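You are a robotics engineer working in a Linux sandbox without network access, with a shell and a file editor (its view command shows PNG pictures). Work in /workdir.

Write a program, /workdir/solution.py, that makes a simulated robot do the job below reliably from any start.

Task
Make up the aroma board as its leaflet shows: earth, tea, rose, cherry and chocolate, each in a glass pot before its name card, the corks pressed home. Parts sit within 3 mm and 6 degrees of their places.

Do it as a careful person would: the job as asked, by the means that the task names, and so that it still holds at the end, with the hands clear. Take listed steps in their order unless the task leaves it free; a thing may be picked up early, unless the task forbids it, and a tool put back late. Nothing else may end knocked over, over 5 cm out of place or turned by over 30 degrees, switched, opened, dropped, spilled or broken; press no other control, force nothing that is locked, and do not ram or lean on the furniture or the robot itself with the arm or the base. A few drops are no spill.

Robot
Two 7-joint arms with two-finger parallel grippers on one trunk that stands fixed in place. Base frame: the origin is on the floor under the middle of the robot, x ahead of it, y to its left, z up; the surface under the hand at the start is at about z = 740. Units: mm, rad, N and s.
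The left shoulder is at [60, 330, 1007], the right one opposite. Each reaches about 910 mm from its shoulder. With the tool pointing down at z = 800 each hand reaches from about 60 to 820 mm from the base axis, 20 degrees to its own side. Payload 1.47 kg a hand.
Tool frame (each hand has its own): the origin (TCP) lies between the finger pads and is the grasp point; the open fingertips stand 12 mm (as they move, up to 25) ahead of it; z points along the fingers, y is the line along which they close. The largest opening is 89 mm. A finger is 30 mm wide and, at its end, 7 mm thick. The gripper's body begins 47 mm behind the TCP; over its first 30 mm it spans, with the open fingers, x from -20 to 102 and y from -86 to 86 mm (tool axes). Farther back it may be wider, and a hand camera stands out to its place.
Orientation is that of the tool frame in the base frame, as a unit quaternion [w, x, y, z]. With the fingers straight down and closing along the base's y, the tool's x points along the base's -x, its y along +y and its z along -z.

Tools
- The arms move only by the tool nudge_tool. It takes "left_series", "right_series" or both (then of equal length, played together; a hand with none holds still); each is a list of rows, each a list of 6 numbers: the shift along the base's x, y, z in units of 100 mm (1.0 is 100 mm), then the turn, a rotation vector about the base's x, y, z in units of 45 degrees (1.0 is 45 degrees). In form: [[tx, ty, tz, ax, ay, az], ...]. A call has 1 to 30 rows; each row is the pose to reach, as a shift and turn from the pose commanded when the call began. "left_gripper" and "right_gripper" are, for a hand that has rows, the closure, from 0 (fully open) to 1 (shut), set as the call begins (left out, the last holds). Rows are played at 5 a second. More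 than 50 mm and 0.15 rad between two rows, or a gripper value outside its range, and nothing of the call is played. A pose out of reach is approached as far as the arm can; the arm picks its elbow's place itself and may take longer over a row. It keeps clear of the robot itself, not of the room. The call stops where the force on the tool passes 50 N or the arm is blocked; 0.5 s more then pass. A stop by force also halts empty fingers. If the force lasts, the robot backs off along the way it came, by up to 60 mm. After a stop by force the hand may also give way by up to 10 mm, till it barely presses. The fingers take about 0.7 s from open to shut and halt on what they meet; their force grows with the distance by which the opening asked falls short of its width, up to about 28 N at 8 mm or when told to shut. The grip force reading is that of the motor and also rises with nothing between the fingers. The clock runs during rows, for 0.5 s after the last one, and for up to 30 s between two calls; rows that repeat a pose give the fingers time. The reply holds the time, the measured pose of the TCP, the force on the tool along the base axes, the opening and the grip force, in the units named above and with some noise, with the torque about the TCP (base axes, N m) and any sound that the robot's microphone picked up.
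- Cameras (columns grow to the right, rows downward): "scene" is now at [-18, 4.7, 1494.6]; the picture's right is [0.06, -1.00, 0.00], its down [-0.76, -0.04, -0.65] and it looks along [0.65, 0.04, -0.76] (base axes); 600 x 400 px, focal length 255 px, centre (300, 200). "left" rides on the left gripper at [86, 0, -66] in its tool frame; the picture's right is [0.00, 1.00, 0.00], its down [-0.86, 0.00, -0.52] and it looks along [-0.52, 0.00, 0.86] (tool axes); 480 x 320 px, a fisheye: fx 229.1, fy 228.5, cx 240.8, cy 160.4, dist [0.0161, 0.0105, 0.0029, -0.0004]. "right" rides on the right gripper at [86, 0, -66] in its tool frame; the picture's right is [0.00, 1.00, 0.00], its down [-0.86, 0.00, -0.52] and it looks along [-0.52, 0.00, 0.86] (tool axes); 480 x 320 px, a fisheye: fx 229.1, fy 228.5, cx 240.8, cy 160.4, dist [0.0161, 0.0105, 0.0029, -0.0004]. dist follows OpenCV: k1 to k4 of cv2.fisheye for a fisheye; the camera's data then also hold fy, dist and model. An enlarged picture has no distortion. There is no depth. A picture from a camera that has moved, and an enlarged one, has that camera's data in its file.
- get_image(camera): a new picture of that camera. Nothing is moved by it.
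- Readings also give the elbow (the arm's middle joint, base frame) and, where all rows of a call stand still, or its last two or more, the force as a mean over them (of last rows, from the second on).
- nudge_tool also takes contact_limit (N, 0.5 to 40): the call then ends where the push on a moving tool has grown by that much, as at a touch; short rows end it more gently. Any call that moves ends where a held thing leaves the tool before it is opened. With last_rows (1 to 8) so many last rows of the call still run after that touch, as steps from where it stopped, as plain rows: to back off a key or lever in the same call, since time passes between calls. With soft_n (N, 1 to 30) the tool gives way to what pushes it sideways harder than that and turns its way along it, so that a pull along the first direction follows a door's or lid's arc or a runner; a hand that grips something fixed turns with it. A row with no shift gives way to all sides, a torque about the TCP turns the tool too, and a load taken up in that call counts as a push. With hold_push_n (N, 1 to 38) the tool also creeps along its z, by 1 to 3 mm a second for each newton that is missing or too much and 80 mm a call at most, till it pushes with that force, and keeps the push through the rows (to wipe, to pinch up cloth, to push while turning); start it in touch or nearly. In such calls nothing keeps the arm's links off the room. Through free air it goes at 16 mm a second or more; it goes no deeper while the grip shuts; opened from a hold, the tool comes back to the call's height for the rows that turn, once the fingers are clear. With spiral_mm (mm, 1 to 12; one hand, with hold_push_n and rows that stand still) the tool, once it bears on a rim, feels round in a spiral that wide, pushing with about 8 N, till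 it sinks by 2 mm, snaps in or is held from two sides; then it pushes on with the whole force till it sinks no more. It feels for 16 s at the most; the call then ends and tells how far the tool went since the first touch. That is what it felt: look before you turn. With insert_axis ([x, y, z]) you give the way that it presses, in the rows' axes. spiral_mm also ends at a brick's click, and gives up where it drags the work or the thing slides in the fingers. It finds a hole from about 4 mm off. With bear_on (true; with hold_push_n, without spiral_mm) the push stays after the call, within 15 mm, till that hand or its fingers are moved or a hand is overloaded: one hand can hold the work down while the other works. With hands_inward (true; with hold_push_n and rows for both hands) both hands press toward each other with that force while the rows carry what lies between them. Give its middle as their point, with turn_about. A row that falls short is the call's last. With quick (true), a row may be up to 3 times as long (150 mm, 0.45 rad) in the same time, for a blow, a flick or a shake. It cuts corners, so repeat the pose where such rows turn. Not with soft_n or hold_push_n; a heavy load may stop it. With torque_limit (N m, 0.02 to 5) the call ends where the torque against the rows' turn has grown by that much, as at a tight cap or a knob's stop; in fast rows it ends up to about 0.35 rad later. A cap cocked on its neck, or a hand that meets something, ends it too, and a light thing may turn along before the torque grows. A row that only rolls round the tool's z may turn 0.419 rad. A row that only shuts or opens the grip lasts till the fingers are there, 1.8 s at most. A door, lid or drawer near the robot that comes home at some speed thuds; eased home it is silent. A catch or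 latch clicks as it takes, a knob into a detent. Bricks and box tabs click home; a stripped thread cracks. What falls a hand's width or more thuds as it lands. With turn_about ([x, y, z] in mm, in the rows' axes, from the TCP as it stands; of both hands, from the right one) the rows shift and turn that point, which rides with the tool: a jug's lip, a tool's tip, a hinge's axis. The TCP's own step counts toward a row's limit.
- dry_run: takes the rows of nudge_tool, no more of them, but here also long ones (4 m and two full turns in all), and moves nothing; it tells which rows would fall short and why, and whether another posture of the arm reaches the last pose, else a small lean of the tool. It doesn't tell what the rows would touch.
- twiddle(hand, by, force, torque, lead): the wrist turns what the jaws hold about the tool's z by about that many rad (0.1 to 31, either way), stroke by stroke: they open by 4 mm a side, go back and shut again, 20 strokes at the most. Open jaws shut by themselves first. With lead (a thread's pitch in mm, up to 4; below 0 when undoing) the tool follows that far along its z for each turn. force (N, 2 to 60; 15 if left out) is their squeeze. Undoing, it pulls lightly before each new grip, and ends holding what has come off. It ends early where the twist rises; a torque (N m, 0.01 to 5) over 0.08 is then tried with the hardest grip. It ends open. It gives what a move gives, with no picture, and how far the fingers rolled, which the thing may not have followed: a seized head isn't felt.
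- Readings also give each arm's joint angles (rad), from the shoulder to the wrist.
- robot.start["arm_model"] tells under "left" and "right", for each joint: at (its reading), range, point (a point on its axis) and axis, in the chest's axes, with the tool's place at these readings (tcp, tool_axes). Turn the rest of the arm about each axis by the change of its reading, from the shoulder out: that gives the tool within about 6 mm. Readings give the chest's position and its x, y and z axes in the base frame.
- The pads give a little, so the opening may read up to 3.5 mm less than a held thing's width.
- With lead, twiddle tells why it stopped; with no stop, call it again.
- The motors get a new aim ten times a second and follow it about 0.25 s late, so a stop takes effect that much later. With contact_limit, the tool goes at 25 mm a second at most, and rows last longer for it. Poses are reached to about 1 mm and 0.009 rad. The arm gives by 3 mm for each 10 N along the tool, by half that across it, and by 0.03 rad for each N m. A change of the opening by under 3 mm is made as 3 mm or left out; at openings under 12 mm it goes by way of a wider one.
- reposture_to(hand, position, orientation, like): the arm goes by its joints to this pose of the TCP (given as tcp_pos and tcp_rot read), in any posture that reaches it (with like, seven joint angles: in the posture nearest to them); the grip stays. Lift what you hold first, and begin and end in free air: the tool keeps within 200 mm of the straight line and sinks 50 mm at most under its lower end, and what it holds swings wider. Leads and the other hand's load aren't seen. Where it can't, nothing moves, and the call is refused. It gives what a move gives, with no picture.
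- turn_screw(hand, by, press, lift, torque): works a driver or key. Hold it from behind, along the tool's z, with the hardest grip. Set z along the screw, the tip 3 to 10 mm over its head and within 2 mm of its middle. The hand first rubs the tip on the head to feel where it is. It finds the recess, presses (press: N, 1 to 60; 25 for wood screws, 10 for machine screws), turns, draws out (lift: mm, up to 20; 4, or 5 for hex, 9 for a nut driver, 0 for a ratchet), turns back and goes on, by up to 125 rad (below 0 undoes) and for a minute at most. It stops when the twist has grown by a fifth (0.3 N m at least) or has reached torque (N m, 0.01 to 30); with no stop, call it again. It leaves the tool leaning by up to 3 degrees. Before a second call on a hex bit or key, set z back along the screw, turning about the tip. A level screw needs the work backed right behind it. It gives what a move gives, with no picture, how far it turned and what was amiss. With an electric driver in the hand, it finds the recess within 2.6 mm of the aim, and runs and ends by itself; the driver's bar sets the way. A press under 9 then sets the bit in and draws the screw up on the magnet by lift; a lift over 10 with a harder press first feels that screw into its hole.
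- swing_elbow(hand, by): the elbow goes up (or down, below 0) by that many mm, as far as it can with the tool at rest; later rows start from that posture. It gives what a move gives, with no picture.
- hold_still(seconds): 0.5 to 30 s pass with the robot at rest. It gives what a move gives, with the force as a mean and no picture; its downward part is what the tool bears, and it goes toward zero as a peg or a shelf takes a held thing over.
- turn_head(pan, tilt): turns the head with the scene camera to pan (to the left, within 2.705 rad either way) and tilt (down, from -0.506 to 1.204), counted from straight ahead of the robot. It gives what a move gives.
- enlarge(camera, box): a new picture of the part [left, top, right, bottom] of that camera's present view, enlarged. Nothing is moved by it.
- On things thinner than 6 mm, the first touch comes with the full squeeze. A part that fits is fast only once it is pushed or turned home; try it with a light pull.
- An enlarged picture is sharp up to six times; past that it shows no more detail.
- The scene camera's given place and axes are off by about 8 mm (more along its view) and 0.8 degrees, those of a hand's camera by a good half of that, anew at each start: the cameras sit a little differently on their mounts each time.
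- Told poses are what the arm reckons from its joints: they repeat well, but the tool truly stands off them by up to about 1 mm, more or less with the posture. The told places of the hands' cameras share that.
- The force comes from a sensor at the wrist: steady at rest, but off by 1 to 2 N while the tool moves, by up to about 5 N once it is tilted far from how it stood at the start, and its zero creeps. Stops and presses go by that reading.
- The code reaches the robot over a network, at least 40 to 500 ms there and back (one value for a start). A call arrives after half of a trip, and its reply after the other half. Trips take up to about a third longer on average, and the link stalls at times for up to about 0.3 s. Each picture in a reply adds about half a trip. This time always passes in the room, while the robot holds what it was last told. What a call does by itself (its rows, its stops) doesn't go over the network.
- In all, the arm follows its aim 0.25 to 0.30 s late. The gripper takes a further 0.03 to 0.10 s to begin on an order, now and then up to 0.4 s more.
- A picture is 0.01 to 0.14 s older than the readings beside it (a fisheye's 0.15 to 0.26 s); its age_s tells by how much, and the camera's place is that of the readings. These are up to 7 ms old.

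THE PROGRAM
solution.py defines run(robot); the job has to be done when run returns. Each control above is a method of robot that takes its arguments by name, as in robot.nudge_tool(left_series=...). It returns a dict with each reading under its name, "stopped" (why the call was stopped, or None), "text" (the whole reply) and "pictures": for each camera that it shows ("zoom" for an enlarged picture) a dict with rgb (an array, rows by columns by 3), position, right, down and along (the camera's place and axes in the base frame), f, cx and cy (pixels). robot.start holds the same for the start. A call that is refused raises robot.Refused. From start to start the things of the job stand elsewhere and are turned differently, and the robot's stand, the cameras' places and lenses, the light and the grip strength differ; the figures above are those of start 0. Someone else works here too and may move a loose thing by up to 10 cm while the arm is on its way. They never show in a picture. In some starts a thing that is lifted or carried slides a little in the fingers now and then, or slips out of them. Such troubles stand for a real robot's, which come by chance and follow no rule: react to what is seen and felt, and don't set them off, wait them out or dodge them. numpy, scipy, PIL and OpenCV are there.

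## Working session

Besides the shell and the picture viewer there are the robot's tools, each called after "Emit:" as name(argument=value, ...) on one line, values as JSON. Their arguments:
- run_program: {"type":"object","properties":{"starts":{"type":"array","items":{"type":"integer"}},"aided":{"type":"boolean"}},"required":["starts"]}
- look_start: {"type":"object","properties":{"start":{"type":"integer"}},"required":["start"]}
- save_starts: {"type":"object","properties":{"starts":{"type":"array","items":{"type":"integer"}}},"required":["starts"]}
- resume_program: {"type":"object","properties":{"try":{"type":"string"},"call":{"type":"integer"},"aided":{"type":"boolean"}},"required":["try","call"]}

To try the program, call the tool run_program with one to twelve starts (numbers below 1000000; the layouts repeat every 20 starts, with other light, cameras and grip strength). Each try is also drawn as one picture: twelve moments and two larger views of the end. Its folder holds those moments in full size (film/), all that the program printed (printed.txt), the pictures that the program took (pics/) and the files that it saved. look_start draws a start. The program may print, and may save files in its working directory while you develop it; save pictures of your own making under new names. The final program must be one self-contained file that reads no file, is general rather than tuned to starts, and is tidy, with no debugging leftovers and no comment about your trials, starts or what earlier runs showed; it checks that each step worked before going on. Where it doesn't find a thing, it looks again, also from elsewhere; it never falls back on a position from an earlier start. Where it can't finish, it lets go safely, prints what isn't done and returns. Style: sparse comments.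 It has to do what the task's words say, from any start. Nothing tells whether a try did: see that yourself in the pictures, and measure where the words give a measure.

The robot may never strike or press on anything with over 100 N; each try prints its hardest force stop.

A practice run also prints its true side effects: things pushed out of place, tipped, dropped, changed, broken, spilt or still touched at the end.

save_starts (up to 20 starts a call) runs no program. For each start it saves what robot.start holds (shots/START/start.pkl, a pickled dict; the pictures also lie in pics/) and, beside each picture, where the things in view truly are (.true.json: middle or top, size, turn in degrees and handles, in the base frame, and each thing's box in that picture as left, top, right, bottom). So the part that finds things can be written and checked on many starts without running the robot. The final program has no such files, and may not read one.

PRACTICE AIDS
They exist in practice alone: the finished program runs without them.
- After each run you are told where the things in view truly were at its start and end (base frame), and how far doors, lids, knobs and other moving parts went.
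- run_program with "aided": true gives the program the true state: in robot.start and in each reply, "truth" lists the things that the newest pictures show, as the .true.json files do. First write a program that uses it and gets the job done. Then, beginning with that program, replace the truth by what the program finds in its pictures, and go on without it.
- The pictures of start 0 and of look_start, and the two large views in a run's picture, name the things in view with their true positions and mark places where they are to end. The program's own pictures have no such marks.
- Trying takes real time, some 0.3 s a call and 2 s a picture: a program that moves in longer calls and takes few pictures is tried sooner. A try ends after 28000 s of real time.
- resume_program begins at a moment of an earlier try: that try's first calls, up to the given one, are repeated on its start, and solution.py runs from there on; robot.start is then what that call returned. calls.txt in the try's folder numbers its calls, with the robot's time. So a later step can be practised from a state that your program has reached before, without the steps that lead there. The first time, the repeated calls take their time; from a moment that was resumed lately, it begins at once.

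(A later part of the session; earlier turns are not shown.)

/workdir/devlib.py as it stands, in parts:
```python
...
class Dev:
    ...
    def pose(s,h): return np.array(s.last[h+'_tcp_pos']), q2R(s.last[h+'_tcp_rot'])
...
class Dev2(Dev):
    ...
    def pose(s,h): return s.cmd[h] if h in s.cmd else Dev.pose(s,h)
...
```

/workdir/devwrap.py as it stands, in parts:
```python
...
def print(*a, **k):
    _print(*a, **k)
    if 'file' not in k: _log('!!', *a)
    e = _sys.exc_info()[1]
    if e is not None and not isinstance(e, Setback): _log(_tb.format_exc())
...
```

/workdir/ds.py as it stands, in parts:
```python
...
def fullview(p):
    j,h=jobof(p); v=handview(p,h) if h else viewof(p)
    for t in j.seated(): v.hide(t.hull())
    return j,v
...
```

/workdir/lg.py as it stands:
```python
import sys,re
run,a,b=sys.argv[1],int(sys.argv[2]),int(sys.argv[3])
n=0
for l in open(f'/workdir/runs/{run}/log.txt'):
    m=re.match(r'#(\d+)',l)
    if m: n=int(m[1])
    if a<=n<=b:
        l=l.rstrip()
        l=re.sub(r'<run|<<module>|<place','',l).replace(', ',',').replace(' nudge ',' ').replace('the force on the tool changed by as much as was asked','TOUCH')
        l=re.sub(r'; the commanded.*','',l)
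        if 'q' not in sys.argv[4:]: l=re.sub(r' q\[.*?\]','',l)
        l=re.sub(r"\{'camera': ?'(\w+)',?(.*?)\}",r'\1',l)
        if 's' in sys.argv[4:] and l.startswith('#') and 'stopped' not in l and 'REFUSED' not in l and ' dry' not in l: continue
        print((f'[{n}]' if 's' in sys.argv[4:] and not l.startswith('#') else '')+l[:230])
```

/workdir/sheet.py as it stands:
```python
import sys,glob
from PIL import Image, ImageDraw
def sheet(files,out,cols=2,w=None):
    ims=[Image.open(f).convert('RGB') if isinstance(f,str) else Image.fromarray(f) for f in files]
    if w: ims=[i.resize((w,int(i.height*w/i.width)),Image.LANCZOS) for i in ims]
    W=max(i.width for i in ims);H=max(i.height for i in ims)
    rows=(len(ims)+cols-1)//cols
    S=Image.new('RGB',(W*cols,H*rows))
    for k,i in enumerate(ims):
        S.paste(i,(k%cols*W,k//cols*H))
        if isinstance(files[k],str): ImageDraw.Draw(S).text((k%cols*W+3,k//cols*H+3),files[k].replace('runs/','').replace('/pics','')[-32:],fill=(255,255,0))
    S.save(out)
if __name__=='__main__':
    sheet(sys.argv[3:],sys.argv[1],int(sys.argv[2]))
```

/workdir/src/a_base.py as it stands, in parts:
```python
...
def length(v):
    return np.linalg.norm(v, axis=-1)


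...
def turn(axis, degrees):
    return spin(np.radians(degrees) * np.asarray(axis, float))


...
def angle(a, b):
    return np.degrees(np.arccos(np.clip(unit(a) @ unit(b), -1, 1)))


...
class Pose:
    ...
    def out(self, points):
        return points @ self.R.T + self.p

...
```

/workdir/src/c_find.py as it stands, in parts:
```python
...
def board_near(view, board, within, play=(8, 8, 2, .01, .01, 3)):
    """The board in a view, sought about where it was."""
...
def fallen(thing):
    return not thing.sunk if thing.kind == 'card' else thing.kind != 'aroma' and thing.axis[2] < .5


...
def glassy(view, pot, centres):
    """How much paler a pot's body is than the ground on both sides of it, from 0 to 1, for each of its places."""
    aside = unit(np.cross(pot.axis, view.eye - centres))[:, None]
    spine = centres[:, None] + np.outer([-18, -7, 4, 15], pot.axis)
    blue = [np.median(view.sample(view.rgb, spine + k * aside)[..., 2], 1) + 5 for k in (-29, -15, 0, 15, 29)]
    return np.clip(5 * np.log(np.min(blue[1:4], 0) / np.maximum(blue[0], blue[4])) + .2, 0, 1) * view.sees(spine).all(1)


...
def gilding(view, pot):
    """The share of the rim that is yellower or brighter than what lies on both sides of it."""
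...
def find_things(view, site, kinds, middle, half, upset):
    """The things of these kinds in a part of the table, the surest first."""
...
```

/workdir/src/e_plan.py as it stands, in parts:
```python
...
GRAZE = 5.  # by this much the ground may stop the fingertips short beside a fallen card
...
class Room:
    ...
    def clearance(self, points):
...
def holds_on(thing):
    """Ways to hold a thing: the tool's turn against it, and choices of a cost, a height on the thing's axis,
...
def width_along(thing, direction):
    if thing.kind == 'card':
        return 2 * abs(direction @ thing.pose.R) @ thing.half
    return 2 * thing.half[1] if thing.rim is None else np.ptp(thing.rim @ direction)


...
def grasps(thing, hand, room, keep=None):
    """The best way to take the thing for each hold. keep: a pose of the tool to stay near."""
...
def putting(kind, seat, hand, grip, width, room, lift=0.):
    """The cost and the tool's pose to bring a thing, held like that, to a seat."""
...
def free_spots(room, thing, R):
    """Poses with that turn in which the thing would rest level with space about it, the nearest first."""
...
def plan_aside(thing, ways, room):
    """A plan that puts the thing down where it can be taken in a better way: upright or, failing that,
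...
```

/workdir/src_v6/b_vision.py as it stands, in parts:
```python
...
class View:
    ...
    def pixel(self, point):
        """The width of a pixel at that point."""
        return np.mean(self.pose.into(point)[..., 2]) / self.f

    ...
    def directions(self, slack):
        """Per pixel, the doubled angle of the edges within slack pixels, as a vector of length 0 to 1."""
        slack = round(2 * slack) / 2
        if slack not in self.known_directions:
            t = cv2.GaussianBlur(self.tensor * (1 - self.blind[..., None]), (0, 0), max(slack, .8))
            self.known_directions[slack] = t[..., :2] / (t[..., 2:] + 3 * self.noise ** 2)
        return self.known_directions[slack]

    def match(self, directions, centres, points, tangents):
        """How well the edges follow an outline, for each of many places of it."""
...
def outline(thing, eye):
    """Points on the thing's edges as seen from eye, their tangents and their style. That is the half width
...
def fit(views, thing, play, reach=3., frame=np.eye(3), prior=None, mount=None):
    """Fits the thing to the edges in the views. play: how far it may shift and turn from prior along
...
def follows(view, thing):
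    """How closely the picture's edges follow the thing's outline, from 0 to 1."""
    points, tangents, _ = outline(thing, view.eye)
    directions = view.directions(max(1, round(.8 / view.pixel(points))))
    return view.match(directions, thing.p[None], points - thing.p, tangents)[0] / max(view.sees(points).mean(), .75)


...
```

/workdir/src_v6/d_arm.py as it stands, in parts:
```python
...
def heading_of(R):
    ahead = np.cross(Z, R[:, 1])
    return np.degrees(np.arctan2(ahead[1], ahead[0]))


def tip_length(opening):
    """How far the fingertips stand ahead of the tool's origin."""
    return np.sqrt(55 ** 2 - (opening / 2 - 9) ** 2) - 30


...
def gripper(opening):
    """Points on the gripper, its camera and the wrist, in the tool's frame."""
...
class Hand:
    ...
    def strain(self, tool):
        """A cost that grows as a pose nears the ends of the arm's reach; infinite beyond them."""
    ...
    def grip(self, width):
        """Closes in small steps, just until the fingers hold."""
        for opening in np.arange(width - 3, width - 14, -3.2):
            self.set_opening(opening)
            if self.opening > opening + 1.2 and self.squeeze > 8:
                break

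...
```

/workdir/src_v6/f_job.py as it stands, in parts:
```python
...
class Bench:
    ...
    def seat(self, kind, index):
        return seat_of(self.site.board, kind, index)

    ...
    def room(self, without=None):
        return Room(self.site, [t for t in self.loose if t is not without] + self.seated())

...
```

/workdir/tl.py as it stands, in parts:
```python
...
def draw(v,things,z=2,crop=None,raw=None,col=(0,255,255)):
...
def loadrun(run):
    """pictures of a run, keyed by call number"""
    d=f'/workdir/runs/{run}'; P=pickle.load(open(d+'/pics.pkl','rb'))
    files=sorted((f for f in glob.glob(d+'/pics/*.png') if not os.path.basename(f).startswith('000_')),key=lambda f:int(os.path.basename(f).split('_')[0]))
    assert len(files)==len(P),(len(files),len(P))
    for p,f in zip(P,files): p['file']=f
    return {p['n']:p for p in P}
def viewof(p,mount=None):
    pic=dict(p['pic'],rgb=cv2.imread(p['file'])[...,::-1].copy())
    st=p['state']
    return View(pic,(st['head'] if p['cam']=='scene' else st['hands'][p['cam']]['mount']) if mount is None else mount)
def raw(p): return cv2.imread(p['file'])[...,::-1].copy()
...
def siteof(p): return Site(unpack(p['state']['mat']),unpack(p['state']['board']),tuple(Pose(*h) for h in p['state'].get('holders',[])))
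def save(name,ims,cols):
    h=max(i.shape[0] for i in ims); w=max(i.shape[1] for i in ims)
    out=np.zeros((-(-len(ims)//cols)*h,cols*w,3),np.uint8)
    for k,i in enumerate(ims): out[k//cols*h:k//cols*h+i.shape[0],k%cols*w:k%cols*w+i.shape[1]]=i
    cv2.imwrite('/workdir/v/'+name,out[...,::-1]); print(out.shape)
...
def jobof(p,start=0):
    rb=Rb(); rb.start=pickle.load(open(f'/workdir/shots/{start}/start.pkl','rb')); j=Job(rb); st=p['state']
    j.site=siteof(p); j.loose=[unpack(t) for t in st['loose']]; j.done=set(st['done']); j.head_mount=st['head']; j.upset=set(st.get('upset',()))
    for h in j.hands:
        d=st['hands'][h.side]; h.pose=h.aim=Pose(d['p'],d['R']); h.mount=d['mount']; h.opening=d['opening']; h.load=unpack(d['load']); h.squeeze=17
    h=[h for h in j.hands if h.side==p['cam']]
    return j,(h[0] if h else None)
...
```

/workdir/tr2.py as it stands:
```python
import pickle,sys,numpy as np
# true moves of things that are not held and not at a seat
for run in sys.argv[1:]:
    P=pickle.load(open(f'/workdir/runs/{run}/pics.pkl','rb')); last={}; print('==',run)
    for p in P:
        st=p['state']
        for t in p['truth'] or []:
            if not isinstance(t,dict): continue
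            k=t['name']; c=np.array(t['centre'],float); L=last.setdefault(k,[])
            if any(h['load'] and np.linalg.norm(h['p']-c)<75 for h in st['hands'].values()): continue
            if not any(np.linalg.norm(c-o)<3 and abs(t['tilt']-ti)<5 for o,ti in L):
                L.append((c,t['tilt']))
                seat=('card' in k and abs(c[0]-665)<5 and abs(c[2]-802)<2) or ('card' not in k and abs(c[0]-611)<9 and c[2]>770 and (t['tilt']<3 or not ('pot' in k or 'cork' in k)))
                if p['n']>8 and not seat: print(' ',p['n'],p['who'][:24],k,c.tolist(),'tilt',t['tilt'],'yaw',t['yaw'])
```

Emit:
run_program(starts=[1,8], aided=true)

```text
start 1: the program ran to its end; ended at 2022 s after 1216 calls; force stops 0; side effects: none; picture: runs/017_start1/film.png
truly, at the start (base frame, mm): small glass pot middle [547.0, 238.0, 776.0], turned -78.0 degrees; earth clod middle [443.0, -188.0, 752.0], turned -111.0 degrees; earth name card middle [756.0, 0.0, 790.0], turned -90.0 degrees; small glass pot middle [535.0, 406.0, 771.0], turned 168.0 degrees; pressed tea ball middle [445.0, 25.0, 750.0], turned 97.0 degrees; tea name card middle [756.0, -160.0, 790.0], turned -90.0 degrees; small glass pot middle [770.0, 280.0, 776.0], turned 55.0 degrees; dried rose bud middle [455.0, 71.0, 753.0], turned -168.0 degrees; rose name card middle [756.0, 160.0, 790.0], turned -90.0 degrees; small glass pot middle [520.0, 308.0, 776.0], turned -98.0 degrees; cherry middle [484.0, -224.0, 761.0], turned -155.0 degrees; cherry name card middle [756.0, -80.0, 790.0], turned -90.0 degrees; small glass pot middle [751.0, 359.0, 776.0], turned -170.0 degrees; chocolate praline middle [456.0, 256.0, 749.0], turned 83.0 degrees; chocolate name card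 middle [756.0, 80.0, 790.0], turned -90.0 degrees; wide cork stopper middle [544.0, -286.0, 762.0], turned 22.0 degrees
truly, at the end (base frame, mm): small glass pot middle [610.0, 146.0, 788.0], turned -78.0 degrees; earth clod middle [616.0, 142.0, 779.0], turned -116.0 degrees; earth name card middle [665.0, 145.0, 802.0], turned -90.0 degrees; small glass pot middle [611.0, 72.0, 788.0], turned 150.0 degrees; pressed tea ball middle [612.0, 79.0, 777.0], turned 120.0 degrees; tea name card middle [664.0, 72.0, 802.0], turned -90.0 degrees; small glass pot middle [611.0, -143.0, 788.0], turned 27.0 degrees; dried rose bud middle [608.0, -3.0, 778.0], turned 139.0 degrees; rose name card middle [667.0, 0.0, 802.0], turned -90.0 degrees; small glass pot middle [611.0, 0.0, 788.0], turned 168.0 degrees; cherry middle [613.0, -70.0, 778.0], turned -167.0 degrees; cherry name card middle [665.0, -72.0, 802.0], turned -90.0 degrees; small glass pot middle [611.0, -71.0, 788.0], turned 178.0 degrees; chocolate praline middle [608.0, -136.0, 778.0], turned -149.0 degrees; chocolate name card middle [666.0, -144.0, 802.0], turned -90.0 degrees; wide cork stopper middle [611.0, -71.0, 816.0], turned 22.0 degrees
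rose card: the card has slipped out
rose card: the card is not between the fingers
rose card: the card has slipped out
earth pot: the pot isn't where it was
tea pot: the pot has slipped out
rose pot: the pot has moved
cherry pot: the pot has slipped out
chocolate pot: the pot has slipped out
tea cork: the cork has slipped out
cherry aroma: the aroma has slipped out
The aroma board is made up.
calls 1216 t 2021.8 cpu 337

start 8: the program ran to its end; ended at 2149 s after 1216 calls; force stops 0; side effects: none; picture: runs/017_start8/film.png
truly, at the start (base frame, mm): small glass pot middle [444.0, 203.0, 766.0], turned 43.0 degrees; earth clod middle [428.0, -30.0, 751.0], turned 108.0 degrees; earth name card middle [756.0, 100.0, 790.0], turned -90.0 degrees; small glass pot middle [584.0, 435.0, 776.0], turned -90.0 degrees; pressed tea ball middle [521.0, 79.0, 760.0], turned -147.0 degrees; tea name card middle [756.0, -60.0, 790.0], turned -90.0 degrees; small glass pot middle [488.0, 406.0, 776.0], turned 72.0 degrees; dried rose bud middle [455.0, -30.0, 751.0], turned -90.0 degrees; rose name card middle [756.0, 260.0, 790.0], turned -90.0 degrees; small glass pot middle [675.0, 506.0, 771.0], turned 138.0 degrees; cherry middle [443.0, 99.0, 751.0], turned 55.0 degrees; cherry name card middle [756.0, 20.0, 790.0], turned -90.0 degrees; small glass pot middle [765.0, 452.0, 776.0], turned 22.0 degrees; chocolate praline middle [444.0, -132.0, 749.0], turned -58.0 degrees; chocolate name card middle [756.0, 180.0, 790.0], turned -90.0 degrees; wide cork stopper middle [519.0, 149.0, 762.0], turned 12.0 degrees
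truly, at the end (base frame, mm): small glass pot middle [611.0, -43.0, 788.0], turned 7.0 degrees; earth clod middle [613.0, 244.0, 778.0], turned 108.0 degrees; earth name card middle [459.0, -39.0, 780.0], turned 91.0 degrees; small glass pot middle [611.0, 244.0, 788.0], turned -105.0 degrees; pressed tea ball middle [610.0, 172.0, 777.0], turned -132.0 degrees; tea name card middle [666.0, 172.0, 802.0], turned -90.0 degrees; small glass pot middle [611.0, 172.0, 788.0], turned 72.0 degrees; dried rose bud middle [615.0, 98.0, 778.0], turned 96.0 degrees; rose name card middle [666.0, 100.0, 802.0], turned -90.0 degrees; small glass pot middle [611.0, 29.0, 788.0], turned 94.0 degrees; cherry middle [612.0, 32.0, 778.0], turned 70.0 degrees; cherry name card middle [666.0, 28.0, 802.0], turned -90.0 degrees; small glass pot middle [611.0, 101.0, 788.0], turned 7.0 degrees; chocolate praline middle [616.0, -48.0, 776.0], turned -56.0 degrees; chocolate name card middle [665.0, -44.0, 802.0], turned -90.0 degrees; wide cork stopper middle [611.0, 244.0, 816.0], turned 27.0 degrees
earth card: the card has slipped out
earth card: the left hand can't take the card there
earth card: none is within reach
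tea card: the card has slipped out
chocolate card: the card has slipped out
earth card: the left hand can't take the card there
earth card: the left hand can't take the card there
earth card: the left hand can't take the card there
earth card: none is within reach
chocolate pot: the pot has moved
rose aroma: the aroma has slipped out
cherry aroma: the aroma has slipped out
chocolate aroma: the aroma has slipped out
rose cork: the cork has slipped out
chocolate cork: the cork has slipped out
earth card: the left hand fell short
earth card: the left hand fell short
earth card: the left hand fell short
earth card: the left hand fell short
earth card: the left hand fell short
earth card: the left hand fell short
earth card: the left hand fell short
earth card: the left hand fell short
earth card: the left hand fell short
earth card: the left hand fell short
earth card: the left hand fell short
earth card: the left hand fell short
earth card: the left hand fell short
earth card: the left hand fell short
earth card: the left hand fell short
Not done: earth card, tea card, rose card, cherry card, chocolate card, earth cork, tea cork, rose cork, cherry cork, chocolate cork
calls 1216 t 2148.5 cpu 398
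```

```bash
cd /workdir; python tr2.py 017_start1 017_start8 | cut -c1-120; grep -n "DROP\|^!!" runs/017_start8/log.txt | cut -c1-130 | head -16;  python lg.py 017_start8 60 200 s | grep -v "^\[[0-9]*\] *\(pot\|aroma\|cork\|card:[trc]\)" | cut -c1-170 | head -40
```

```text
== 017_start1
  124 look<view_of<scan<look_f rose name card [693.0, 35.0, 780.0] tilt 44 yaw -103.0
  151 look<view_of<spot<fetch dried rose bud [462.0, 92.0, 751.0] tilt 99 yaw 142.0
  151 look<view_of<spot<fetch rose name card [439.0, 41.0, 758.0] tilt 82 yaw -100.0
  172 look<view_of<spot<fetch rose name card [372.0, 74.0, 742.0] tilt 90 yaw -97.0
  187 look<view_of<scan<look_f rose name card [376.0, 74.0, 742.0] tilt 90 yaw -112.0
  296 look<view_of<spot<fetch small glass pot [581.0, 240.0, 776.0] tilt 0 yaw -63.0
  341 look<view_of<scan<look_f small glass pot [522.0, 290.0, 776.0] tilt 0 yaw -102.0
  426 look<view_of<spot<fetch small glass pot [701.0, 321.0, 776.0] tilt 0 yaw -170.0
  445 look<view_of<spot<fetch small glass pot [662.0, 320.0, 776.0] tilt 0 yaw -170.0
  1134 look<view_of<scan<look_f cherry [521.0, -122.0, 761.0] tilt 0 yaw -163.0
== 017_start8
  64 look<view_of<scan<look_f earth name card [709.0, 114.0, 769.0] tilt 64 yaw -90.0
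  252 look<view_of<scan<look_f chocolate name card [723.0, 22.0, 790.0] tilt 0 yaw -89.0
  535 look<confirm<fetch small glass pot [416.0, 273.0, 766.0] tilt 0 yaw 37.0
  539 look<view_of<spot<fetch small glass pot [410.0, 287.0, 766.0] tilt 0 yaw 37.0
  632 look<view_of<scan<look_f dried rose bud [524.0, 110.0, 761.0] tilt 99 yaw 56.0
  674 look<view_of<scan<look_f cherry [504.0, 83.0, 760.0] tilt 79 yaw 100.0
  718 look<view_of<scan<look_f chocolate praline [456.0, -131.0, 751.0] tilt 94 yaw -151.0
  1134 head_view<survey<make_up earth name card [459.0, -39.0, 780.0] tilt 0 yaw 91.0
73:  * DROP at card:earth@[743.9, 112.6, 852.5] rot[0.2, 0.0, -0.5] s1.00 q0.71
75:!! earth card: the card has slipped out
91:!! earth card: the left hand can't take the card there
265:!! earth card: none is within reach
280:  * DROP at card:tea@[754.2, -60.8, 810.1] rot[0.2, 0.1, 0.2] s1.00 q0.76
282:!! tea card: the card has slipped out
408:  * DROP at card:chocolate@[724.2, 23.6, 867.0] rot[-0.1, 0.2, -0.3] s1.00 q1.01
410:!! chocolate card: the card has slipped out
478:!! earth card: the left hand can't take the card there
510:!! earth card: the left hand can't take the card there
542:!! earth card: the left hand can't take the card there
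651:!! earth card: none is within reach
843:!! chocolate pot: the pot has moved
957:  * DROP at aroma:rose@[501.6, 60.3, 826.5] rot[-0.1, 0.0, -8.6] s0.96 q0.67 k0.97
959:!! rose aroma: the aroma has slipped out
1007:  * DROP at aroma:cherry@[486.5, 73.4, 827.2] rot[0.1, 0.1, -22.7] s1.00 q0.96 k0.96
[60]  * DROP at card:earth@[743.9,112.6,852.5] rot[0.2,0.0,-0.5] s1.00 q0.71
[61]!! earth card: the card has slipped out
[64]  * scan [703.8,172.0,759.9]
[64]      card:earth@[709.4,113.5,770.6] rot[-94.3,-1.8,150.9] s0.95 q0.81
[64]  * choose ==== card 0 card:earth@[709.4,113.5,770.6] rot[-94.3,-1.8,150.9] s0.95 q0.81 left cost22.4 aside=True
[67]  * spot card:earth@[707.4,113.0,770.0] rot[-94.8,-0.4,152.2] s0.99 q0.84 TRUE d[-1.6,-1.0,1.0] tilt64 yaw-90.0
[70]  * confirm card:earth@[708.5,113.0,769.9] rot[-95.0,0.4,152.8] s0.99 q0.84 TRUE d[-0.5,-1.0,0.9] tilt64 yaw-90.0
[70]!! earth card: the left hand can't take the card there
[71]  * choose ==== card 0 none
[76]  * survey
[76]      card:earth@[708.5,113.0,769.9] rot[-95.0,0.4,152.8] s0.99 q0.62
[76]  * choose ==== card 0 none
[79]  * scan [708.5,113.0,769.9]
[79]      card:earth@[709.4,112.9,771.5] rot[93.0,-3.3,-150.6] s0.99 q0.83
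[79]  * choose ==== card 0 none
[82]  * scan [733.2,191.6,759.9]
[82]      card:earth@[709.4,112.9,771.5] rot[93.0,-3.3,-150.6] s0.99 q0.83
[82]  * choose ==== card 0 none
[85]  * scan [742.7,431.6,759.9]
[85]      card:earth@[709.4,112.9,771.5] rot[93.0,-3.3,-150.6] s0.99 q0.83
[85]  * choose ==== card 0 none
[88]  * scan [453.2,191.0,759.9]
[88]      card:earth@[709.4,112.9,771.5] rot[93.0,-3.3,-150.6] s0.99 q0.83
[88]  * choose ==== card 0 none
[91]  * scan [733.6,11.6,759.9]
[91]      card:earth@[709.4,112.9,771.5] rot[93.0,-3.3,-150.6] s0.99 q0.83
[91]  * choose ==== card 0 none
[94]  * scan [492.7,431.1,759.9]
[94]      card:earth@[709.4,112.9,771.5] rot[93.0,-3.3,-150.6] s0.99 q0.83
[94]  * choose ==== card 0 none
[98]  * scan [453.6,11.0,759.9]
[98]      card:earth@[709.4,112.9,771.5] rot[93.0,-3.3,-150.6] s0.99 q0.83
[98]  * choose ==== card 0 none
[101]  * scan [303.1,250.7,759.9]
[101]      card:earth@[709.4,112.9,771.5] rot[93.0,-3.3,-150.6] s0.99 q0.83
[101]  * choose ==== card 0 none
[104]  * scan [622.3,621.4,759.9]
[104]      card:earth@[709.4,112.9,771.5] rot[93.0,-3.3,-150.6] s0.99 q0.83
[104]  * choose ==== card 0 none
[109]  * scan [303.7,-49.3,759.9]
```

```bash
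cd /workdir; n=$(grep -n "fell short" runs/017_start8/log.txt | head -1 | cut -d: -f1); sed -n "$((n-40)),$((n+14))p" runs/017_start8/log.txt | grep -v "^      " | cut -c1-260; tail -12 runs/017_start8/log.txt | cut -c1-260
```

```text
  * seen_seated cork:cherry@[609.5, 27.8, 817.1] rot[0.3, 1.2, -0.0] s0.88 q0.00 off[-0.1, -0.3, 1.7] 
  * seen_seated card:cherry@[665.1, 26.6, 801.4] rot[0.1, 0.1, -0.2] s1.00 q0.00 off[0.5, -1.5, 0.0] TRUE d[-0.9, -1.4, -0.6] tilt0 yaw-90.0
#985 t1764.3 l nudge _play<rise<park<travel [542.4, 28.8, 969.6] e[-0.5, 0.5, -0.4] F[0.1, -0.9, 0.0] w88.8/0.1 q[0.1, 0.1, 0.5, 2.2, -1.2, 0.5, 1.6]  
#986 t1767.1 l repos reposture<park<travel<view_of<review [520.0, 520.9, 1059.6] e[0.0, 0.9, -0.4] F[0.2, -0.3, 0.2] w88.8/0.1 q[-0.4, -0.0, 0.0, 1.8, 0.0, 1.3, -0.0]  
#988 t1772.1 r nudge _play<move<travel<view_of [543.3, -44.7, 902.9] e[0.3, -0.8, -0.1] F[1.2, 0.2, 0.8] w88.8/0.2 q[-0.3, 0.2, 0.9, 2.2, -1.6, 0.6, 1.9]  
#989 pic {'camera': 'right', 'box': [138, 28, 338, 228]} look<view_of<review<make_up<run
  * seen_seated cork:chocolate@[610.6, -42.9, 816.1] rot[0.1, 1.9, -0.0] s0.98 q0.00 off[1.0, 1.0, 0.8] 
  * seen_seated card:chocolate@[665.5, -43.1, 800.4] rot[0.1, 0.1, 0.2] s1.00 q0.00 off[0.9, 0.8, -0.9] TRUE d[0.5, 0.9, -1.6] tilt0 yaw-90.0
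  * choose ==== card 0 card:earth@[707.7, 113.0, 772.6] rot[94.2, -5.0, -148.0] s0.94 q0.62 left cost35.3 aside=True
#990 t1774.4 r nudge _play<rise<park<travel [542.7, -44.2, 970.0] e[-0.4, 0.0, 0.0] F[1.3, 0.1, 1.0] w88.8/0.0 q[-0.4, 0.0, 1.0, 2.2, -1.2, 0.5, 1.6]  
#991 t1778.0 r repos reposture<park<travel<view_of<spot [520.7, -519.0, 1060.0] e[0.7, 1.0, 0.0] F[0.7, 0.7, 0.6] w88.8/0.0 q[-0.8, -0.0, 0.4, 1.8, 0.0, 1.3, -0.0]  
#993 t1782.0 l nudge _play<move<travel<view_of [650.7, 113.2, 900.7] e[-0.4, 0.2, -0.6] F[0.1, -0.8, 0.3] w88.8/0.0 q[0.1, 0.4, 0.2, 1.9, -0.5, 0.5, 0.8]  
#994 pic {'camera': 'left', 'box': [110, 0, 370, 260]} look<view_of<spot<fetch
  * spot card:earth@[707.6, 113.0, 770.7] rot[-93.5, -1.0, 152.5] s0.98 q0.90 TRUE d[-1.4, -1.0, 1.7] tilt64 yaw-90.0
#996 t1789.4 l nudge _play<move<travel<fetch [691.1, 111.6, 873.2] e[0.0, 0.2, -0.2] F[0.0, -0.9, 0.0] w75.6/0.0 q[0.1, 0.7, 0.3, 1.3, -0.3, 1.1, 0.5]  
#997 t1790.9 l nudge _play<move<travel<fetch [691.3, 112.0, 861.8] e[0.2, 0.6, 0.4] F[0.3, -0.7, 0.1] w75.6/0.1 q[0.1, 0.7, 0.3, 1.3, -0.3, 1.0, 0.5]  
#998 pic {'camera': 'left', 'box': [130, 29, 350, 249]} look<confirm<fetch
  * confirm card:earth@[708.7, 113.1, 770.1] rot[-94.6, -0.3, 152.3] s0.98 q0.90 TRUE d[-0.3, -0.9, 1.1] tilt64 yaw-90.0
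#999 t1794.0 l nudge _play<move<fetch [691.4, 112.3, 840.5] e[-0.4, -0.2, -0.1] F[0.1, -0.7, 0.3] w63.6/0.0 q[0.1, 0.8, 0.3, 1.4, -0.3, 1.0, 0.5]  
#1000 t1798.5 l nudge _play<feel<close_on<fetch [691.6, 112.9, 800.4] e[-0.2, -0.0, 2.3] F[-0.1, -0.1, 1.0] w63.6/0.1 q[0.1, 0.8, 0.3, 1.4, -0.3, 0.9, 0.5] stopped in row 17 (left hand): the force on the tool changed by as much as was asked; the commanded pose
#1001 t1799.7 l nudge _play<move<close_on<fetch [692.3, 112.8, 803.5] e[0.5, -0.1, 0.2] F[0.0, -0.7, 0.3] w63.6/0.1 q[0.1, 0.8, 0.3, 1.4, -0.3, 0.9, 0.5]  
#1002 t1801.3 l nudge _play<set_opening<grip<close_on [692.3, 112.9, 803.7] e[0.3, 0.0, 0.3] F[0.2, -0.8, 0.4] w50.0/18.7 q[0.1, 0.8, 0.3, 1.4, -0.3, 0.9, 0.5]  
#1003 t1803.1 l nudge _play<move<fetch [692.1, 113.2, 823.1] e[0.1, 0.5, -0.3] F[0.2, -0.5, -0.1] w50.0/18.4 q[0.1, 0.8, 0.3, 1.4, -0.3, 0.9, 0.5]  
  * fetch cost32.2 width50.0 head-1 aside=True L-58 load card:earth@[13.0, 0.0, 35.1] rot[-157.4, 0.0, 87.3] s0.98 q0.90
#1004 pic {'camera': 'left', 'box': [120, 58, 360, 298]} look<put_away<place<<lambda><make_up
  * check_load card:earth@[12.6, -0.0, 36.0] rot[-156.9, 0.4, 88.0] s1.00 q0.90 TRUE d[-0.9, -1.6, 0.4] tilt64 yaw-90.0
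#1006 t1806.5 l nudge _play<move<travel<put_away [692.1, 112.4, 924.6] e[0.1, -0.5, 0.6] F[0.3, -0.6, 0.3] w50.0/18.5 q[0.1, 0.7, 0.3, 1.2, -0.3, 1.2, 0.5]  
#1007 t1813.3 l nudge _play<move<travel<put_away [435.5, -39.4, 923.6] e[-0.3, 0.6, -0.4] F[0.3, -0.9, 0.5] w50.0/18.6 q[0.6, 0.1, 0.5, 2.3, -1.6, 0.8, -0.9]  
#1008 t1818.2 l nudge _play<move<travel<put_away [435.4, -40.0, 826.8] e[-0.4, 0.0, 0.3] F[0.4, -0.8, 0.4] w50.0/17.9 q[0.6, 0.4, 0.4, 2.3, -1.8, 1.0, -0.6]  
#1009 t1820.7 l nudge _play<feel<put_away<place [435.6, -40.0, 810.5] e[-0.0, 0.0, 15.9] F[0.4, -1.0, 1.1] w50.0/18.3 q[0.6, 0.4, 0.4, 2.3, -1.8, 1.0, -0.6] stopped in row 8 (left hand): the force on the tool changed by as much as was asked; the commanded pose
#1010 t1821.9 l nudge _play<move<put_away<place [435.6, -40.0, 810.5] e[-0.0, 0.0, -0.5] F[0.4, -0.8, 0.8] w50.0/18.5 q[0.6, 0.4, 0.4, 2.3, -1.8, 1.0, -0.6]  
#1011 t1823.5 l nudge _play<set_opening<let_go<put_away [435.6, -40.0, 810.5] e[-0.0, 0.0, -0.3] F[0.3, -0.9, 0.7] w60.0/0.0 q[0.6, 0.4, 0.4, 2.3, -1.8, 1.0, -0.6]  
#1012 t1824.9 l nudge _play<move<let_go<put_away [435.3, -40.2, 861.1] e[-0.3, -0.1, 0.3] F[0.5, -0.7, 0.4] w60.0/0.0 q[0.6, 0.3, 0.5, 2.3, -1.7, 0.9, -0.7]  
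  * choose ==== card 0 card:earth@[459.9, -40.0, 781.1] rot[-0.3, 0.2, 179.9] s1.00 q0.90 left cost2.9 aside=False
#1013 dry left hand would fall short: row 8, 9, 10 (row 8: joint 7 at its end (1 is at the shoulder); short by 5.0 mm and 0.122 rad; no clear posture reaches the last pose from here; it does with the tool turne reaches<travel<view_of<spot
#1014 t1827.1 l nudge _play<rise<travel<view_of [436.3, -40.4, 980.7] e[0.8, -0.2, 0.7] F[0.4, -0.9, 0.5] w60.0/0.1 q[0.6, -0.0, 0.5, 2.3, -1.4, 0.8, -1.1]  
#1015 reposture_to REFUSED it found no way there; nothing moved reposture<travel<view_of<spot
#1016 t1830.7 l repos reposture<park<travel<view_of<spot [520.1, 519.2, 1059.9] e[0.1, -0.8, -0.1] F[0.4, -0.6, 0.1] w60.0/0.1 q[-0.2, -0.0, -0.2, 1.8, 0.0, 1.3, -0.0]  
#1017 t1836.3 l nudge _play<move<travel<view_of [375.2, -118.2, 852.2] e[2.0, 8.6, 2.4] F[0.3, -0.6, 0.3] w88.8/0.0 q[0.8, 1.0, 0.8, 1.4, -1.3, 2.0, 2.5]  
#1018 t1837.3 l nudge _play<move<travel<view_of [375.4, -119.1, 852.3] e[2.2, 7.7, 2.5] F[0.2, -0.6, 0.5] w88.8/0.1 q[0.8, 1.0, 0.8, 1.4, -1.3, 2.0, 2.5]  
!! earth card: the left hand fell short
#1019 t1838.3 l nudge _play<rise<trying<__exit__ [375.3, -119.3, 853.4] e[-0.1, -0.2, -26.6] F[0.3, -0.6, 0.4] w88.8/0.0 q[0.8, 1.0, 0.8, 1.4, -1.3, 2.0, 2.5]  
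  * choose ==== card 0 card:earth@[459.9, -40.0, 781.1] rot[-0.3, 0.2, 179.9] s1.00 q0.90 left cost2.9 aside=False
#1020 dry left hand would fall short: row 1 (row 1: the arm would meet the other arm; short by 9.0 mm and 0.0 rad; no clear posture reaches the last pose from here; it does with the tool turned by [-0.192, 0.07 reaches<travel<view_of<spot
#1021 t1839.7 l nudge _play<rise<travel<view_of [375.4, -119.3, 853.3] e[0.1, 0.0, -126.7] F[0.3, -0.6, 0.5] w88.8/0.0 q[0.8, 1.0, 0.8, 1.4, -1.3, 2.0, 2.5]  
#1022 reposture_to REFUSED it found no way there; nothing moved reposture<travel<view_of<spot
#1023 t1841.1 l nudge _play<rise<park<travel [375.3, -119.3, 853.3] e[-0.1, 0.0, -116.7] F[0.2, -0.6, 0.3] w88.8/0.0 q[0.8, 1.0, 0.8, 1.4, -1.3, 2.0, 2.5]  
#1024 t1845.8 l repos reposture<park<travel<view_of<spot [520.5, 519.9, 1060.2] e[0.5, -0.1, 0.2] F[0.4, -0.5, 0.2] w88.8/0.1 q[-0.4, -0.0, 0.0, 1.8, 0.0, 1.3, -0.0]  
#1025 t1851.5 l nudge _play<move<travel<view_of [375.2, -116.9, 853.0] e[2.0, 9.9, 3.2] F[0.3, -0.7, -0.1] w88.8/0.0 q[1.1, 0.8, 0.3, 1.4, -1.1, 1.7, 2.5]  
#1026 t1852.5 l nudge _play<move<travel<view_of [375.5, -116.9, 853.4] e[2.3, 9.9, 3.6] F[0.5, -0.5, 0.5] w88.8/0.0 q[1.1, 0.8, 0.3, 1.4, -1.1, 1.7, 2.5]  
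!! earth card: the left hand fell short
#1027 t1854.5 l nudge _play<rise<trying<__exit__ [375.9, -116.2, 880.3] e[0.4, 0.7, 0.3] F[0.6, -0.2, 0.3] w88.8/0.1 q[0.7, 1.0, 1.0, 1.4, -1.5, 2.1, 2.5]  
  * choose ==== card 0 card:earth@[459.9, -40.0, 781.1] rot[-0.3, 0.2, 179.9] s1.00 q0.90 left cost2.9 aside=False
#1028 dry left hand would fall short: row 1 (row 1: the arm would meet the other arm; short by 32.0 mm and 0.017 rad; no clear posture reaches the last pose from here; it does with the tool turned by [-0.192, 0 reaches<travel<view_of<spot
#1029 t1855.8 l nudge _play<rise<travel<view_of [376.1, -116.0, 879.9] e[0.4, 0.6, -100.1] F[0.7, -0.3, 0.4] w88.8/0.1 q[0.7, 1.0, 1.0, 1.4, -1.5, 2.1, 2.5]  
#1208 pic {'camera': 'right', 'box': [140, 27, 340, 227]} look<view_of<inspect<review<make_up
  * seen_seated None
  * seen_seated None
#1210 t2141.1 r nudge _play<move<travel<view_of [639.3, -79.6, 880.0] e[0.1, 0.3, -0.2] F[1.2, 0.3, 1.1] w88.8/0.1 q[-0.6, 0.7, 0.9, 2.0, -1.8, 0.2, 1.2]  
#1211 pic {'camera': 'right', 'box': [140, 28, 340, 228]} look<view_of<inspect<review<make_up
  * seen_seated None
#1213 t2143.3 r nudge _play<move<travel<view_of [652.3, -73.0, 894.5] e[0.2, -0.5, 0.2] F[1.0, 0.3, 0.8] w88.8/0.1 q[-0.6, 0.7, 1.0, 1.9, -1.2, 0.4, 0.7]  
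#1214 pic {'camera': 'right', 'box': [139, 27, 339, 227]} look<view_of<inspect<review<make_up
  * seen_seated None
#1215 t2145.4 r nudge _play<rise<park<run [652.1, -72.2, 969.5] e[-0.1, 0.5, -0.5] F[1.0, 0.4, 0.7] w88.8/0.0 q[-0.7, 0.6, 1.2, 1.9, -1.0, 0.5, 0.5]  
#1216 t2148.5 r repos reposture<park<run<run<run [520.9, -519.0, 1059.9] e[0.9, 1.0, -0.1] F[0.5, 0.2, 0.8] w88.8/0.0 q[-0.5, -0.0, 0.1, 1.8, 0.0, 1.3, -0.0]  
!! Not done: earth card, tea card, rose card, cherry card, chocolate card, earth cork, tea cork, rose cork, cherry cork, chocolate cork
```

```bash
cd /workdir; cat > y5.py <<'E'
from tl import *
for run in ('017_start8','017_start1','015_start4'):
    P=loadrun(run); ns=[n for n,p in P.items() if 'survey' in p['who']][::3]; true=siteof(P[ns[1]]).board
    for n in ns[1:]:
        p=P[n]; v=viewof(p); b=board_near(v,true,110); old=fit([v],true,[2,2,1,.01,.01,.5],3)
        print(run[-2:],n,len(p['state']['done']),f'near d{(b.p-true.p).round()} s{b.support:.2f} | old d{(old.p-true.p).round()} s{old.support:.2f}')
P=loadrun('017_start8'); j,_=jobof(P[79],8)
t=[t for t in j.loose if t.name=='earth' and t.kind=='card'][0]; room=j.room(t); print(t.p,t.axis,[(x.kind,x.p.round()) for x in j.loose if x.kind=='card'])
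for h in j.hands:
    W=grasps(t,h,room)
    for w in W:
        print(h.side,f'cost{w.cost:.1f} head{heading_of(w.pick.R):.0f} L{np.degrees(np.arctan2(w.grip.R[0,2],-w.grip.R[2,2])):.0f}',w.grip.p.round(),'seat',putting('card',j.seat('card',0),h,w.grip,w.width,room)[0])
    print(plan_aside(t,W,room))
for R in (np.eye(3),turn(Y,90)): print([s.p.round().tolist() for s in islice(free_spots(room,t,R),10)])
E
python y5.py
```

```text
t8 74 0 near d[ 0. -0. -0.] s0.98 | old d[ 0. -0. -0.] s0.97
t8 282 4 near d[-0. -0.  0.] s0.91 | old d[-0. -0.  0.] s0.92
t8 294 4 near d[-0. -0.  0.] s0.91 | old d[-0. -0.  0.] s0.91
t8 306 4 near d[-0. -0.  0.] s0.91 | old d[-0. -0.  0.] s0.92
t8 318 4 near d[-0. -0.  0.] s0.91 | old d[-0. -0.  0.] s0.91
t8 375 4 near d[-0. -0.  0.] s0.92 | old d[-0. -0.  0.] s0.92
t8 563 9 near d[-0. -0.  0.] s0.86 | old d[-0.  0.  0.] s0.85
t8 745 14 near d[-0. -0.  0.] s0.86 | old d[-0. -0.  0.] s0.87
t8 1134 19 near d[48.  6.  1.] s0.43 | old d[0. 0. 0.] s0.63
t8 1137 19 near d[48.  6.  0.] s0.43 | old d[0. 0. 0.] s0.61
t8 1140 19 near d[48.  6.  1.] s0.43 | old d[0. 0. 0.] s0.62
t1 271 5 near d[1. 1. 0.] s0.94 | old d[1. 1. 0.] s0.94
t1 761 9 near d[1. 1. 0.] s0.87 | old d[1. 1. 0.] s0.87
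t1 816 11 near d[1. 1. 0.] s0.87 | old d[1. 1. 0.] s0.87
t1 893 13 near d[1. 1. 0.] s0.88 | old d[1. 1. 0.] s0.88
t1 1083 17 near d[1. 1. 1.] s0.68 | old d[1. 1. 0.] s0.67
t1 1113 18 near d[1. 1. 1.] s0.67 | old d[1. 1. 0.] s0.67
t1 1161 19 near d[1. 1. 1.] s0.68 | old d[1. 1. 0.] s0.67
t4 186 5 near d[-1.  1.  0.] s0.94 | old d[-1.  1.  0.] s0.93
t4 323 10 near d[-2.  1.  1.] s0.86 | old d[-1.  1.  0.] s0.87
t4 448 15 near d[-2.  1.  0.] s0.85 | old d[-1.  1.  0.] s0.85
[708.54 112.98 769.9 ] [-0.9   0.    0.44] [('card', array([755., 178., 790.])), ('card', array([755.,  21., 790.])), ('card', array([754., -59., 790.])), ('card', array([709., 113., 770.])), ('card', array([755., 259., 790.]))]
None
None
[[520, 0, 789], [520, -40, 789], [460, 20, 779], [420, 20, 779], [520, -80, 789], [420, 60, 779], [700, -140, 789], [660, -140, 789], [620, -140, 789], [400, 100, 779]]
[[420, 20, 742], [680, -140, 752], [640, -140, 752], [600, -140, 752], [420, -80, 742], [560, -140, 752], [540, -180, 752], [700, -220, 752], [700, 340, 752], [660, 340, 752]]
```

```bash
cd /workdir; cat > y6.py <<'E'
from tl import *
P=loadrun('017_start8'); j,_=jobof(P[79],8)
t=[t for t in j.loose if t.name=='earth' and t.kind=='card'][0]; room=j.room(t); h=j.hands[0]
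print(t.sunk,fallen(t),[ (x.sunk,x.axis) for x in j.loose if x.kind=='card'])
for hold,places in holds_on(t):
    for hd in (0,180):
        fr=t.pose@Pose(np.zeros(3),turn(Z,hd)); R=fr.R@hold
        if R[2,2]>-.42 or abs(R[2,1])>.45: continue
        w=width_along(t,R[:,1]); s=''
        for c,height,depth,off in places:
            pick=Pose(fr.out(height*Z)-R@[off,0,tip_length(w)-depth],R)
            g=np.vstack([gripper(round(w)),gripper(round(min(w+8,88.9)))]); pts=pick.out(g)+GRAZE*Z*(g[:,2:]>0)
            cl=np.array([room.clearance(q[None]) for q in pts]) if h.strain(pick)<np.inf else None
            s+=f' | h{height} d{depth:.0f} '+('far' if cl is None else f'c{cl.min():.0f} at{g[cl.argmin()].round().astype(int).tolist()}')
        if 'c' in s and abs(w-50)<9: print(f'z{R[:,2].round(1)} hd{heading_of(R):.0f}',s)
E
python y6.py | head -50
```

```text
0.0 True [(np.float64(16.0), array([ 0., -0.,  1.])), (np.float64(16.0), array([-0., -0.,  1.])), (np.float64(16.0), array([ 0.  , -0.01,  1.  ])), (np.float64(0.0), array([-0.9 ,  0.  ,  0.44])), (np.float64(16.0), array([ 0.01, -0.  ,  1.  ]))]
z[ 0.9 -0.  -0.4] hd-0  | h38 d23 c-7 at[8, -25, 23] | h38 d13 c-4 at[-15, -36, 21]
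z[ 0.9 -0.  -0.4] hd-0  | h38 d23 c-7 at[8, -25, 23] | h38 d13 c-4 at[-15, -36, 21]
z[ 0.8 -0.  -0.7] hd-0  | h38 d23 c-10 at[15, -25, 23] | h38 d13 c-6 at[-15, -32, 23]
z[ 0.6 -0.  -0.8] hd-0  | h38 d23 c-9 at[-15, 36, 21] | h38 d13 c-5 at[-15, -32, 23]
z[ 0.4 -0.  -0.9] hd-0  | h38 d23 c-13 at[-15, -32, 23] | h38 d13 c-4 at[-15, -32, 23]
z[ 0.3 -0.  -0.9] hd-0  | h16 d1 c-14 at[15, -32, 23] | h16 d-7 c-8 at[8, -25, 23]
z[ 0.3 -0.  -0.9] hd-0  | h0 d1 c-22 at[8, -32, 23] | h0 d-7 c-15 at[8, -32, 23]
z[ 0.3 -0.  -0.9] hd-0  | h-22 d1 c-23 at[-15, -25, 23] | h-22 d-7 c-22 at[-8, -36, 15]
z[ 0.1 -0.  -1. ] hd-0  | h16 d5 c-18 at[15, -25, 23] | h16 d-3 c-13 at[15, -32, 23]
z[ 0.1 -0.  -1. ] hd-0  | h0 d5 c-22 at[8, -32, 17] | h0 d-3 c-21 at[8, -32, 23]
z[ 0.1 -0.  -1. ] hd-0  | h-22 d5 c-23 at[-15, -25, 23] | h-22 d-3 c-22 at[-15, -25, 23]
z[-0.1 -0.  -1. ] hd-0  | h16 d8 c-18 at[15, -25, 17] | h16 d-0 c-18 at[15, -25, 23]
z[-0.1 -0.  -1. ] hd-0  | h0 d8 c-22 at[8, -36, 21] | h0 d-0 c-22 at[8, -36, 21]
```

```bash
cd /workdir; python lg.py 017_start8 40 80 s | grep "^\[[0-9]*\] *\(pot\|aroma\|cork\)" | awk -F'[@,]' '{x=substr($2,2)+0; if (x>640 && x<790) print}' | cut -c1-120; cat > y7.py <<'E'
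from tl import *
P=loadrun('017_start8')
for n in (64,67,70,79):
    j,_=jobof(P[n],8); print(n,[(t.kind,t.name,t.p.round().tolist(),round(angle(t.axis,Z)),round(float(t.quality),2)) for t in j.loose if length((t.p-[709,113,0])[:2])<90], [h.p.round() for h in j.site.holders])
E
python y7.py
```

```text
[47]      pot@[764.8,454.0,775.9] rot[0.0,0.0,0.0] s0.96 q0.70
[47]      pot@[676.8,508.3,769.3] rot[-16.3,10.8,112.1] s0.94 q0.60
[47]      cork@[767.5,-167.3,761.9] rot[0.0,0.0,0.0] s0.94 q0.94
[47]      cork@[692.8,-282.6,762.0] rot[0.0,0.0,0.0] s0.87 q0.79
[76]      pot@[764.8,454.0,775.9] rot[0.0,0.0,0.0] s0.96 q0.70
[76]      pot@[715.9,161.4,774.7] rot[75.0,70.5,-69.8] s0.76 q0.67
[76]      cork@[767.5,-167.3,762.0] rot[0.0,0.0,0.0] s0.92 q0.94
[76]      cork@[692.8,-282.6,762.0] rot[0.0,0.0,0.0] s0.86 q0.78
64 [('card', 'chocolate', [754.0, 180.0, 790.0], 0, 0.73)] [array([755., 261., 790.]), array([754., 180., 790.]), array([755.,  21., 790.]), array([754., -59., 790.]), array([755., 101., 790.])]
67 [('card', 'chocolate', [755.0, 178.0, 790.0], 0, 0.73), ('card', 'earth', [709.0, 113.0, 771.0], 64, 0.81)] [array([755., 261., 790.]), array([754., 180., 790.]), array([755.,  21., 790.]), array([754., -59., 790.]), array([755., 101., 790.])]
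70 [('card', 'chocolate', [755.0, 178.0, 790.0], 0, 0.73), ('pot', '', [716.0, 161.0, 775.0], 94, 0.74), ('pot', '', [716.0, 65.0, 774.0], 93, 0.67), ('card', 'earth', [707.0, 113.0, 770.0], 64, 0.84)] [array([755., 261., 790.]), array([754., 180., 790.]), array([755.,  21., 790.]), array([754., -59., 790.]), array([755., 101., 790.])]
79 [('card', 'chocolate', [755.0, 178.0, 790.0], 0, 0.72), ('card', 'earth', [709.0, 113.0, 770.0], 64, 0.62), ('pot', '', [716.0, 161.0, 775.0], 94, 0.67)] [array([755., 261., 790.]), array([754., 180., 790.]), array([755.,  21., 790.]), array([754., -59., 790.]), array([755., 101., 790.])]
```

```bash
cd /workdir; cat > y8.py <<'E'
from ds import *
ims=[]; import collections
P=loadrun('017_start8'); p=P[67]; j,v=fullview(p)
F=find_things(v,j.site,{'pot','card'},np.array([709,113,770.]),140,{'card'})
ims.append(draw(v,[f for f in F if f.kind=='pot'],1,raw=raw(p)))
def st(v,f): 
    P_,T_,S_=outline(f,v.eye); d=v.directions(max(1,round(.8/v.pixel(P_)))); band=S_[:,0]>0
    m=lambda k: v.match(d,f.p[None],P_[k]-f.p,T_[k])[0] if k.any() else 0
    return f'{f.p.round()} q{f.quality:.2f} s{f.support:.2f} f{follows(v,f):.2f} rim{m(band):.2f}/{band.sum()} flank{m(~band):.2f} g{gilding(v,f):.2f} gl{glassy(v,f,f.p[None])[0]:.2f}'
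for f in F:
    if f.kind=='pot': print('false',st(v,f))
S=pickle.load(open('ds.pkl','rb'))
for k,d in S.items():
    if d['kind']!='pot': continue
    P=loadrun(k[0])
    for n in d['ns']:
        p=P[n]; j,v=fullview(p); F=find_things(v,j.site,{'pot'},d['p'],170,{'pot'})
        T=[np.array(t['centre'],float) for t in p['truth'] or [] if isinstance(t,dict) and 'pot' in t['name']]
        for f in F:
            if fallen(f): print('true ' if min(length(f.p-c) for c in T+[d['p']])<15 else 'false',n,p['cam'][:2],st(v,f))
save('y8.png',ims,1)
E
python y8.py
```

```text
false [716. 161. 775.] q0.74 s0.75 f0.71 rim0.91/34 flank0.34 g0.53 gl0.54
false [711.  64. 774.] q0.70 s0.64 f0.66 rim0.92/34 flank0.15 g0.53 gl0.52
false [780. -12. 774.] q0.69 s0.61 f0.46 rim0.85/34 flank-0.30 g0.29 gl1.00
true  329 le [373. 302. 763.] q0.72 s0.94 f0.59 rim0.59/48 flank0.00 g0.15 gl1.00
true  332 le [374. 304. 762.] q0.78 s0.94 f0.60 rim0.61/40 flank0.57 g0.33 gl1.00
true  340 sc [371. 304. 763.] q0.77 s0.93 f0.69 rim0.70/34 flank0.67 g0.12 gl1.00
true  948 le [373. 304. 762.] q0.66 s0.95 f0.59 rim0.57/48 flank0.65 g0.25 gl0.75
true  961 le [373. 303. 764.] q0.79 s0.84 f0.58 rim0.64/33 flank0.46 g0.73 gl0.74
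true  971 le [373. 303. 763.] q0.69 s0.90 f0.48 rim0.43/42 flank0.61 g0.26 gl1.00
true  980 le [374. 305. 763.] q0.86 s0.88 f0.67 rim0.82/43 flank0.29 g0.49 gl1.00
true  46 sc [432.  56. 763.] q0.91 s0.80 f0.71 rim0.89/48 flank0.24 g0.56 gl1.00
true  320 le [432.  54. 763.] q0.72 s0.66 f0.53 rim0.71/34 flank0.19 g0.26 gl1.00
true  328 ri [433.  58. 764.] q0.76 s0.62 f0.49 rim0.63/34 flank0.24 g0.56 gl0.92
false 328 ri [545.  -3. 774.] q0.56 s0.50 f0.23 rim0.38/38 flank-0.07 g0.26 gl1.00
false 328 ri [545. -71. 774.] q0.52 s0.49 f0.21 rim0.31/39 flank-0.00 g0.18 gl1.00
true  342 le [433.  50. 763.] q0.56 s0.57 f0.49 rim0.62/34 flank0.25 g0.41 gl0.48
false 347 ri [445. 171. 764.] q0.64 s0.71 f0.41 rim0.31/48 flank0.00 g0.21 gl1.00
true  355 le [434.  56. 763.] q0.70 s0.69 f0.55 rim0.67/37 flank0.31 g0.51 gl0.69
true  578 le [434.  54. 763.] q0.79 s0.92 f0.55 rim0.58/38 flank0.47 g0.47 gl0.99
true  602 le [433.  56. 763.] q0.59 s0.46 f0.42 rim0.51/34 flank0.25 g0.24 gl0.81
(480, 480, 3)
```

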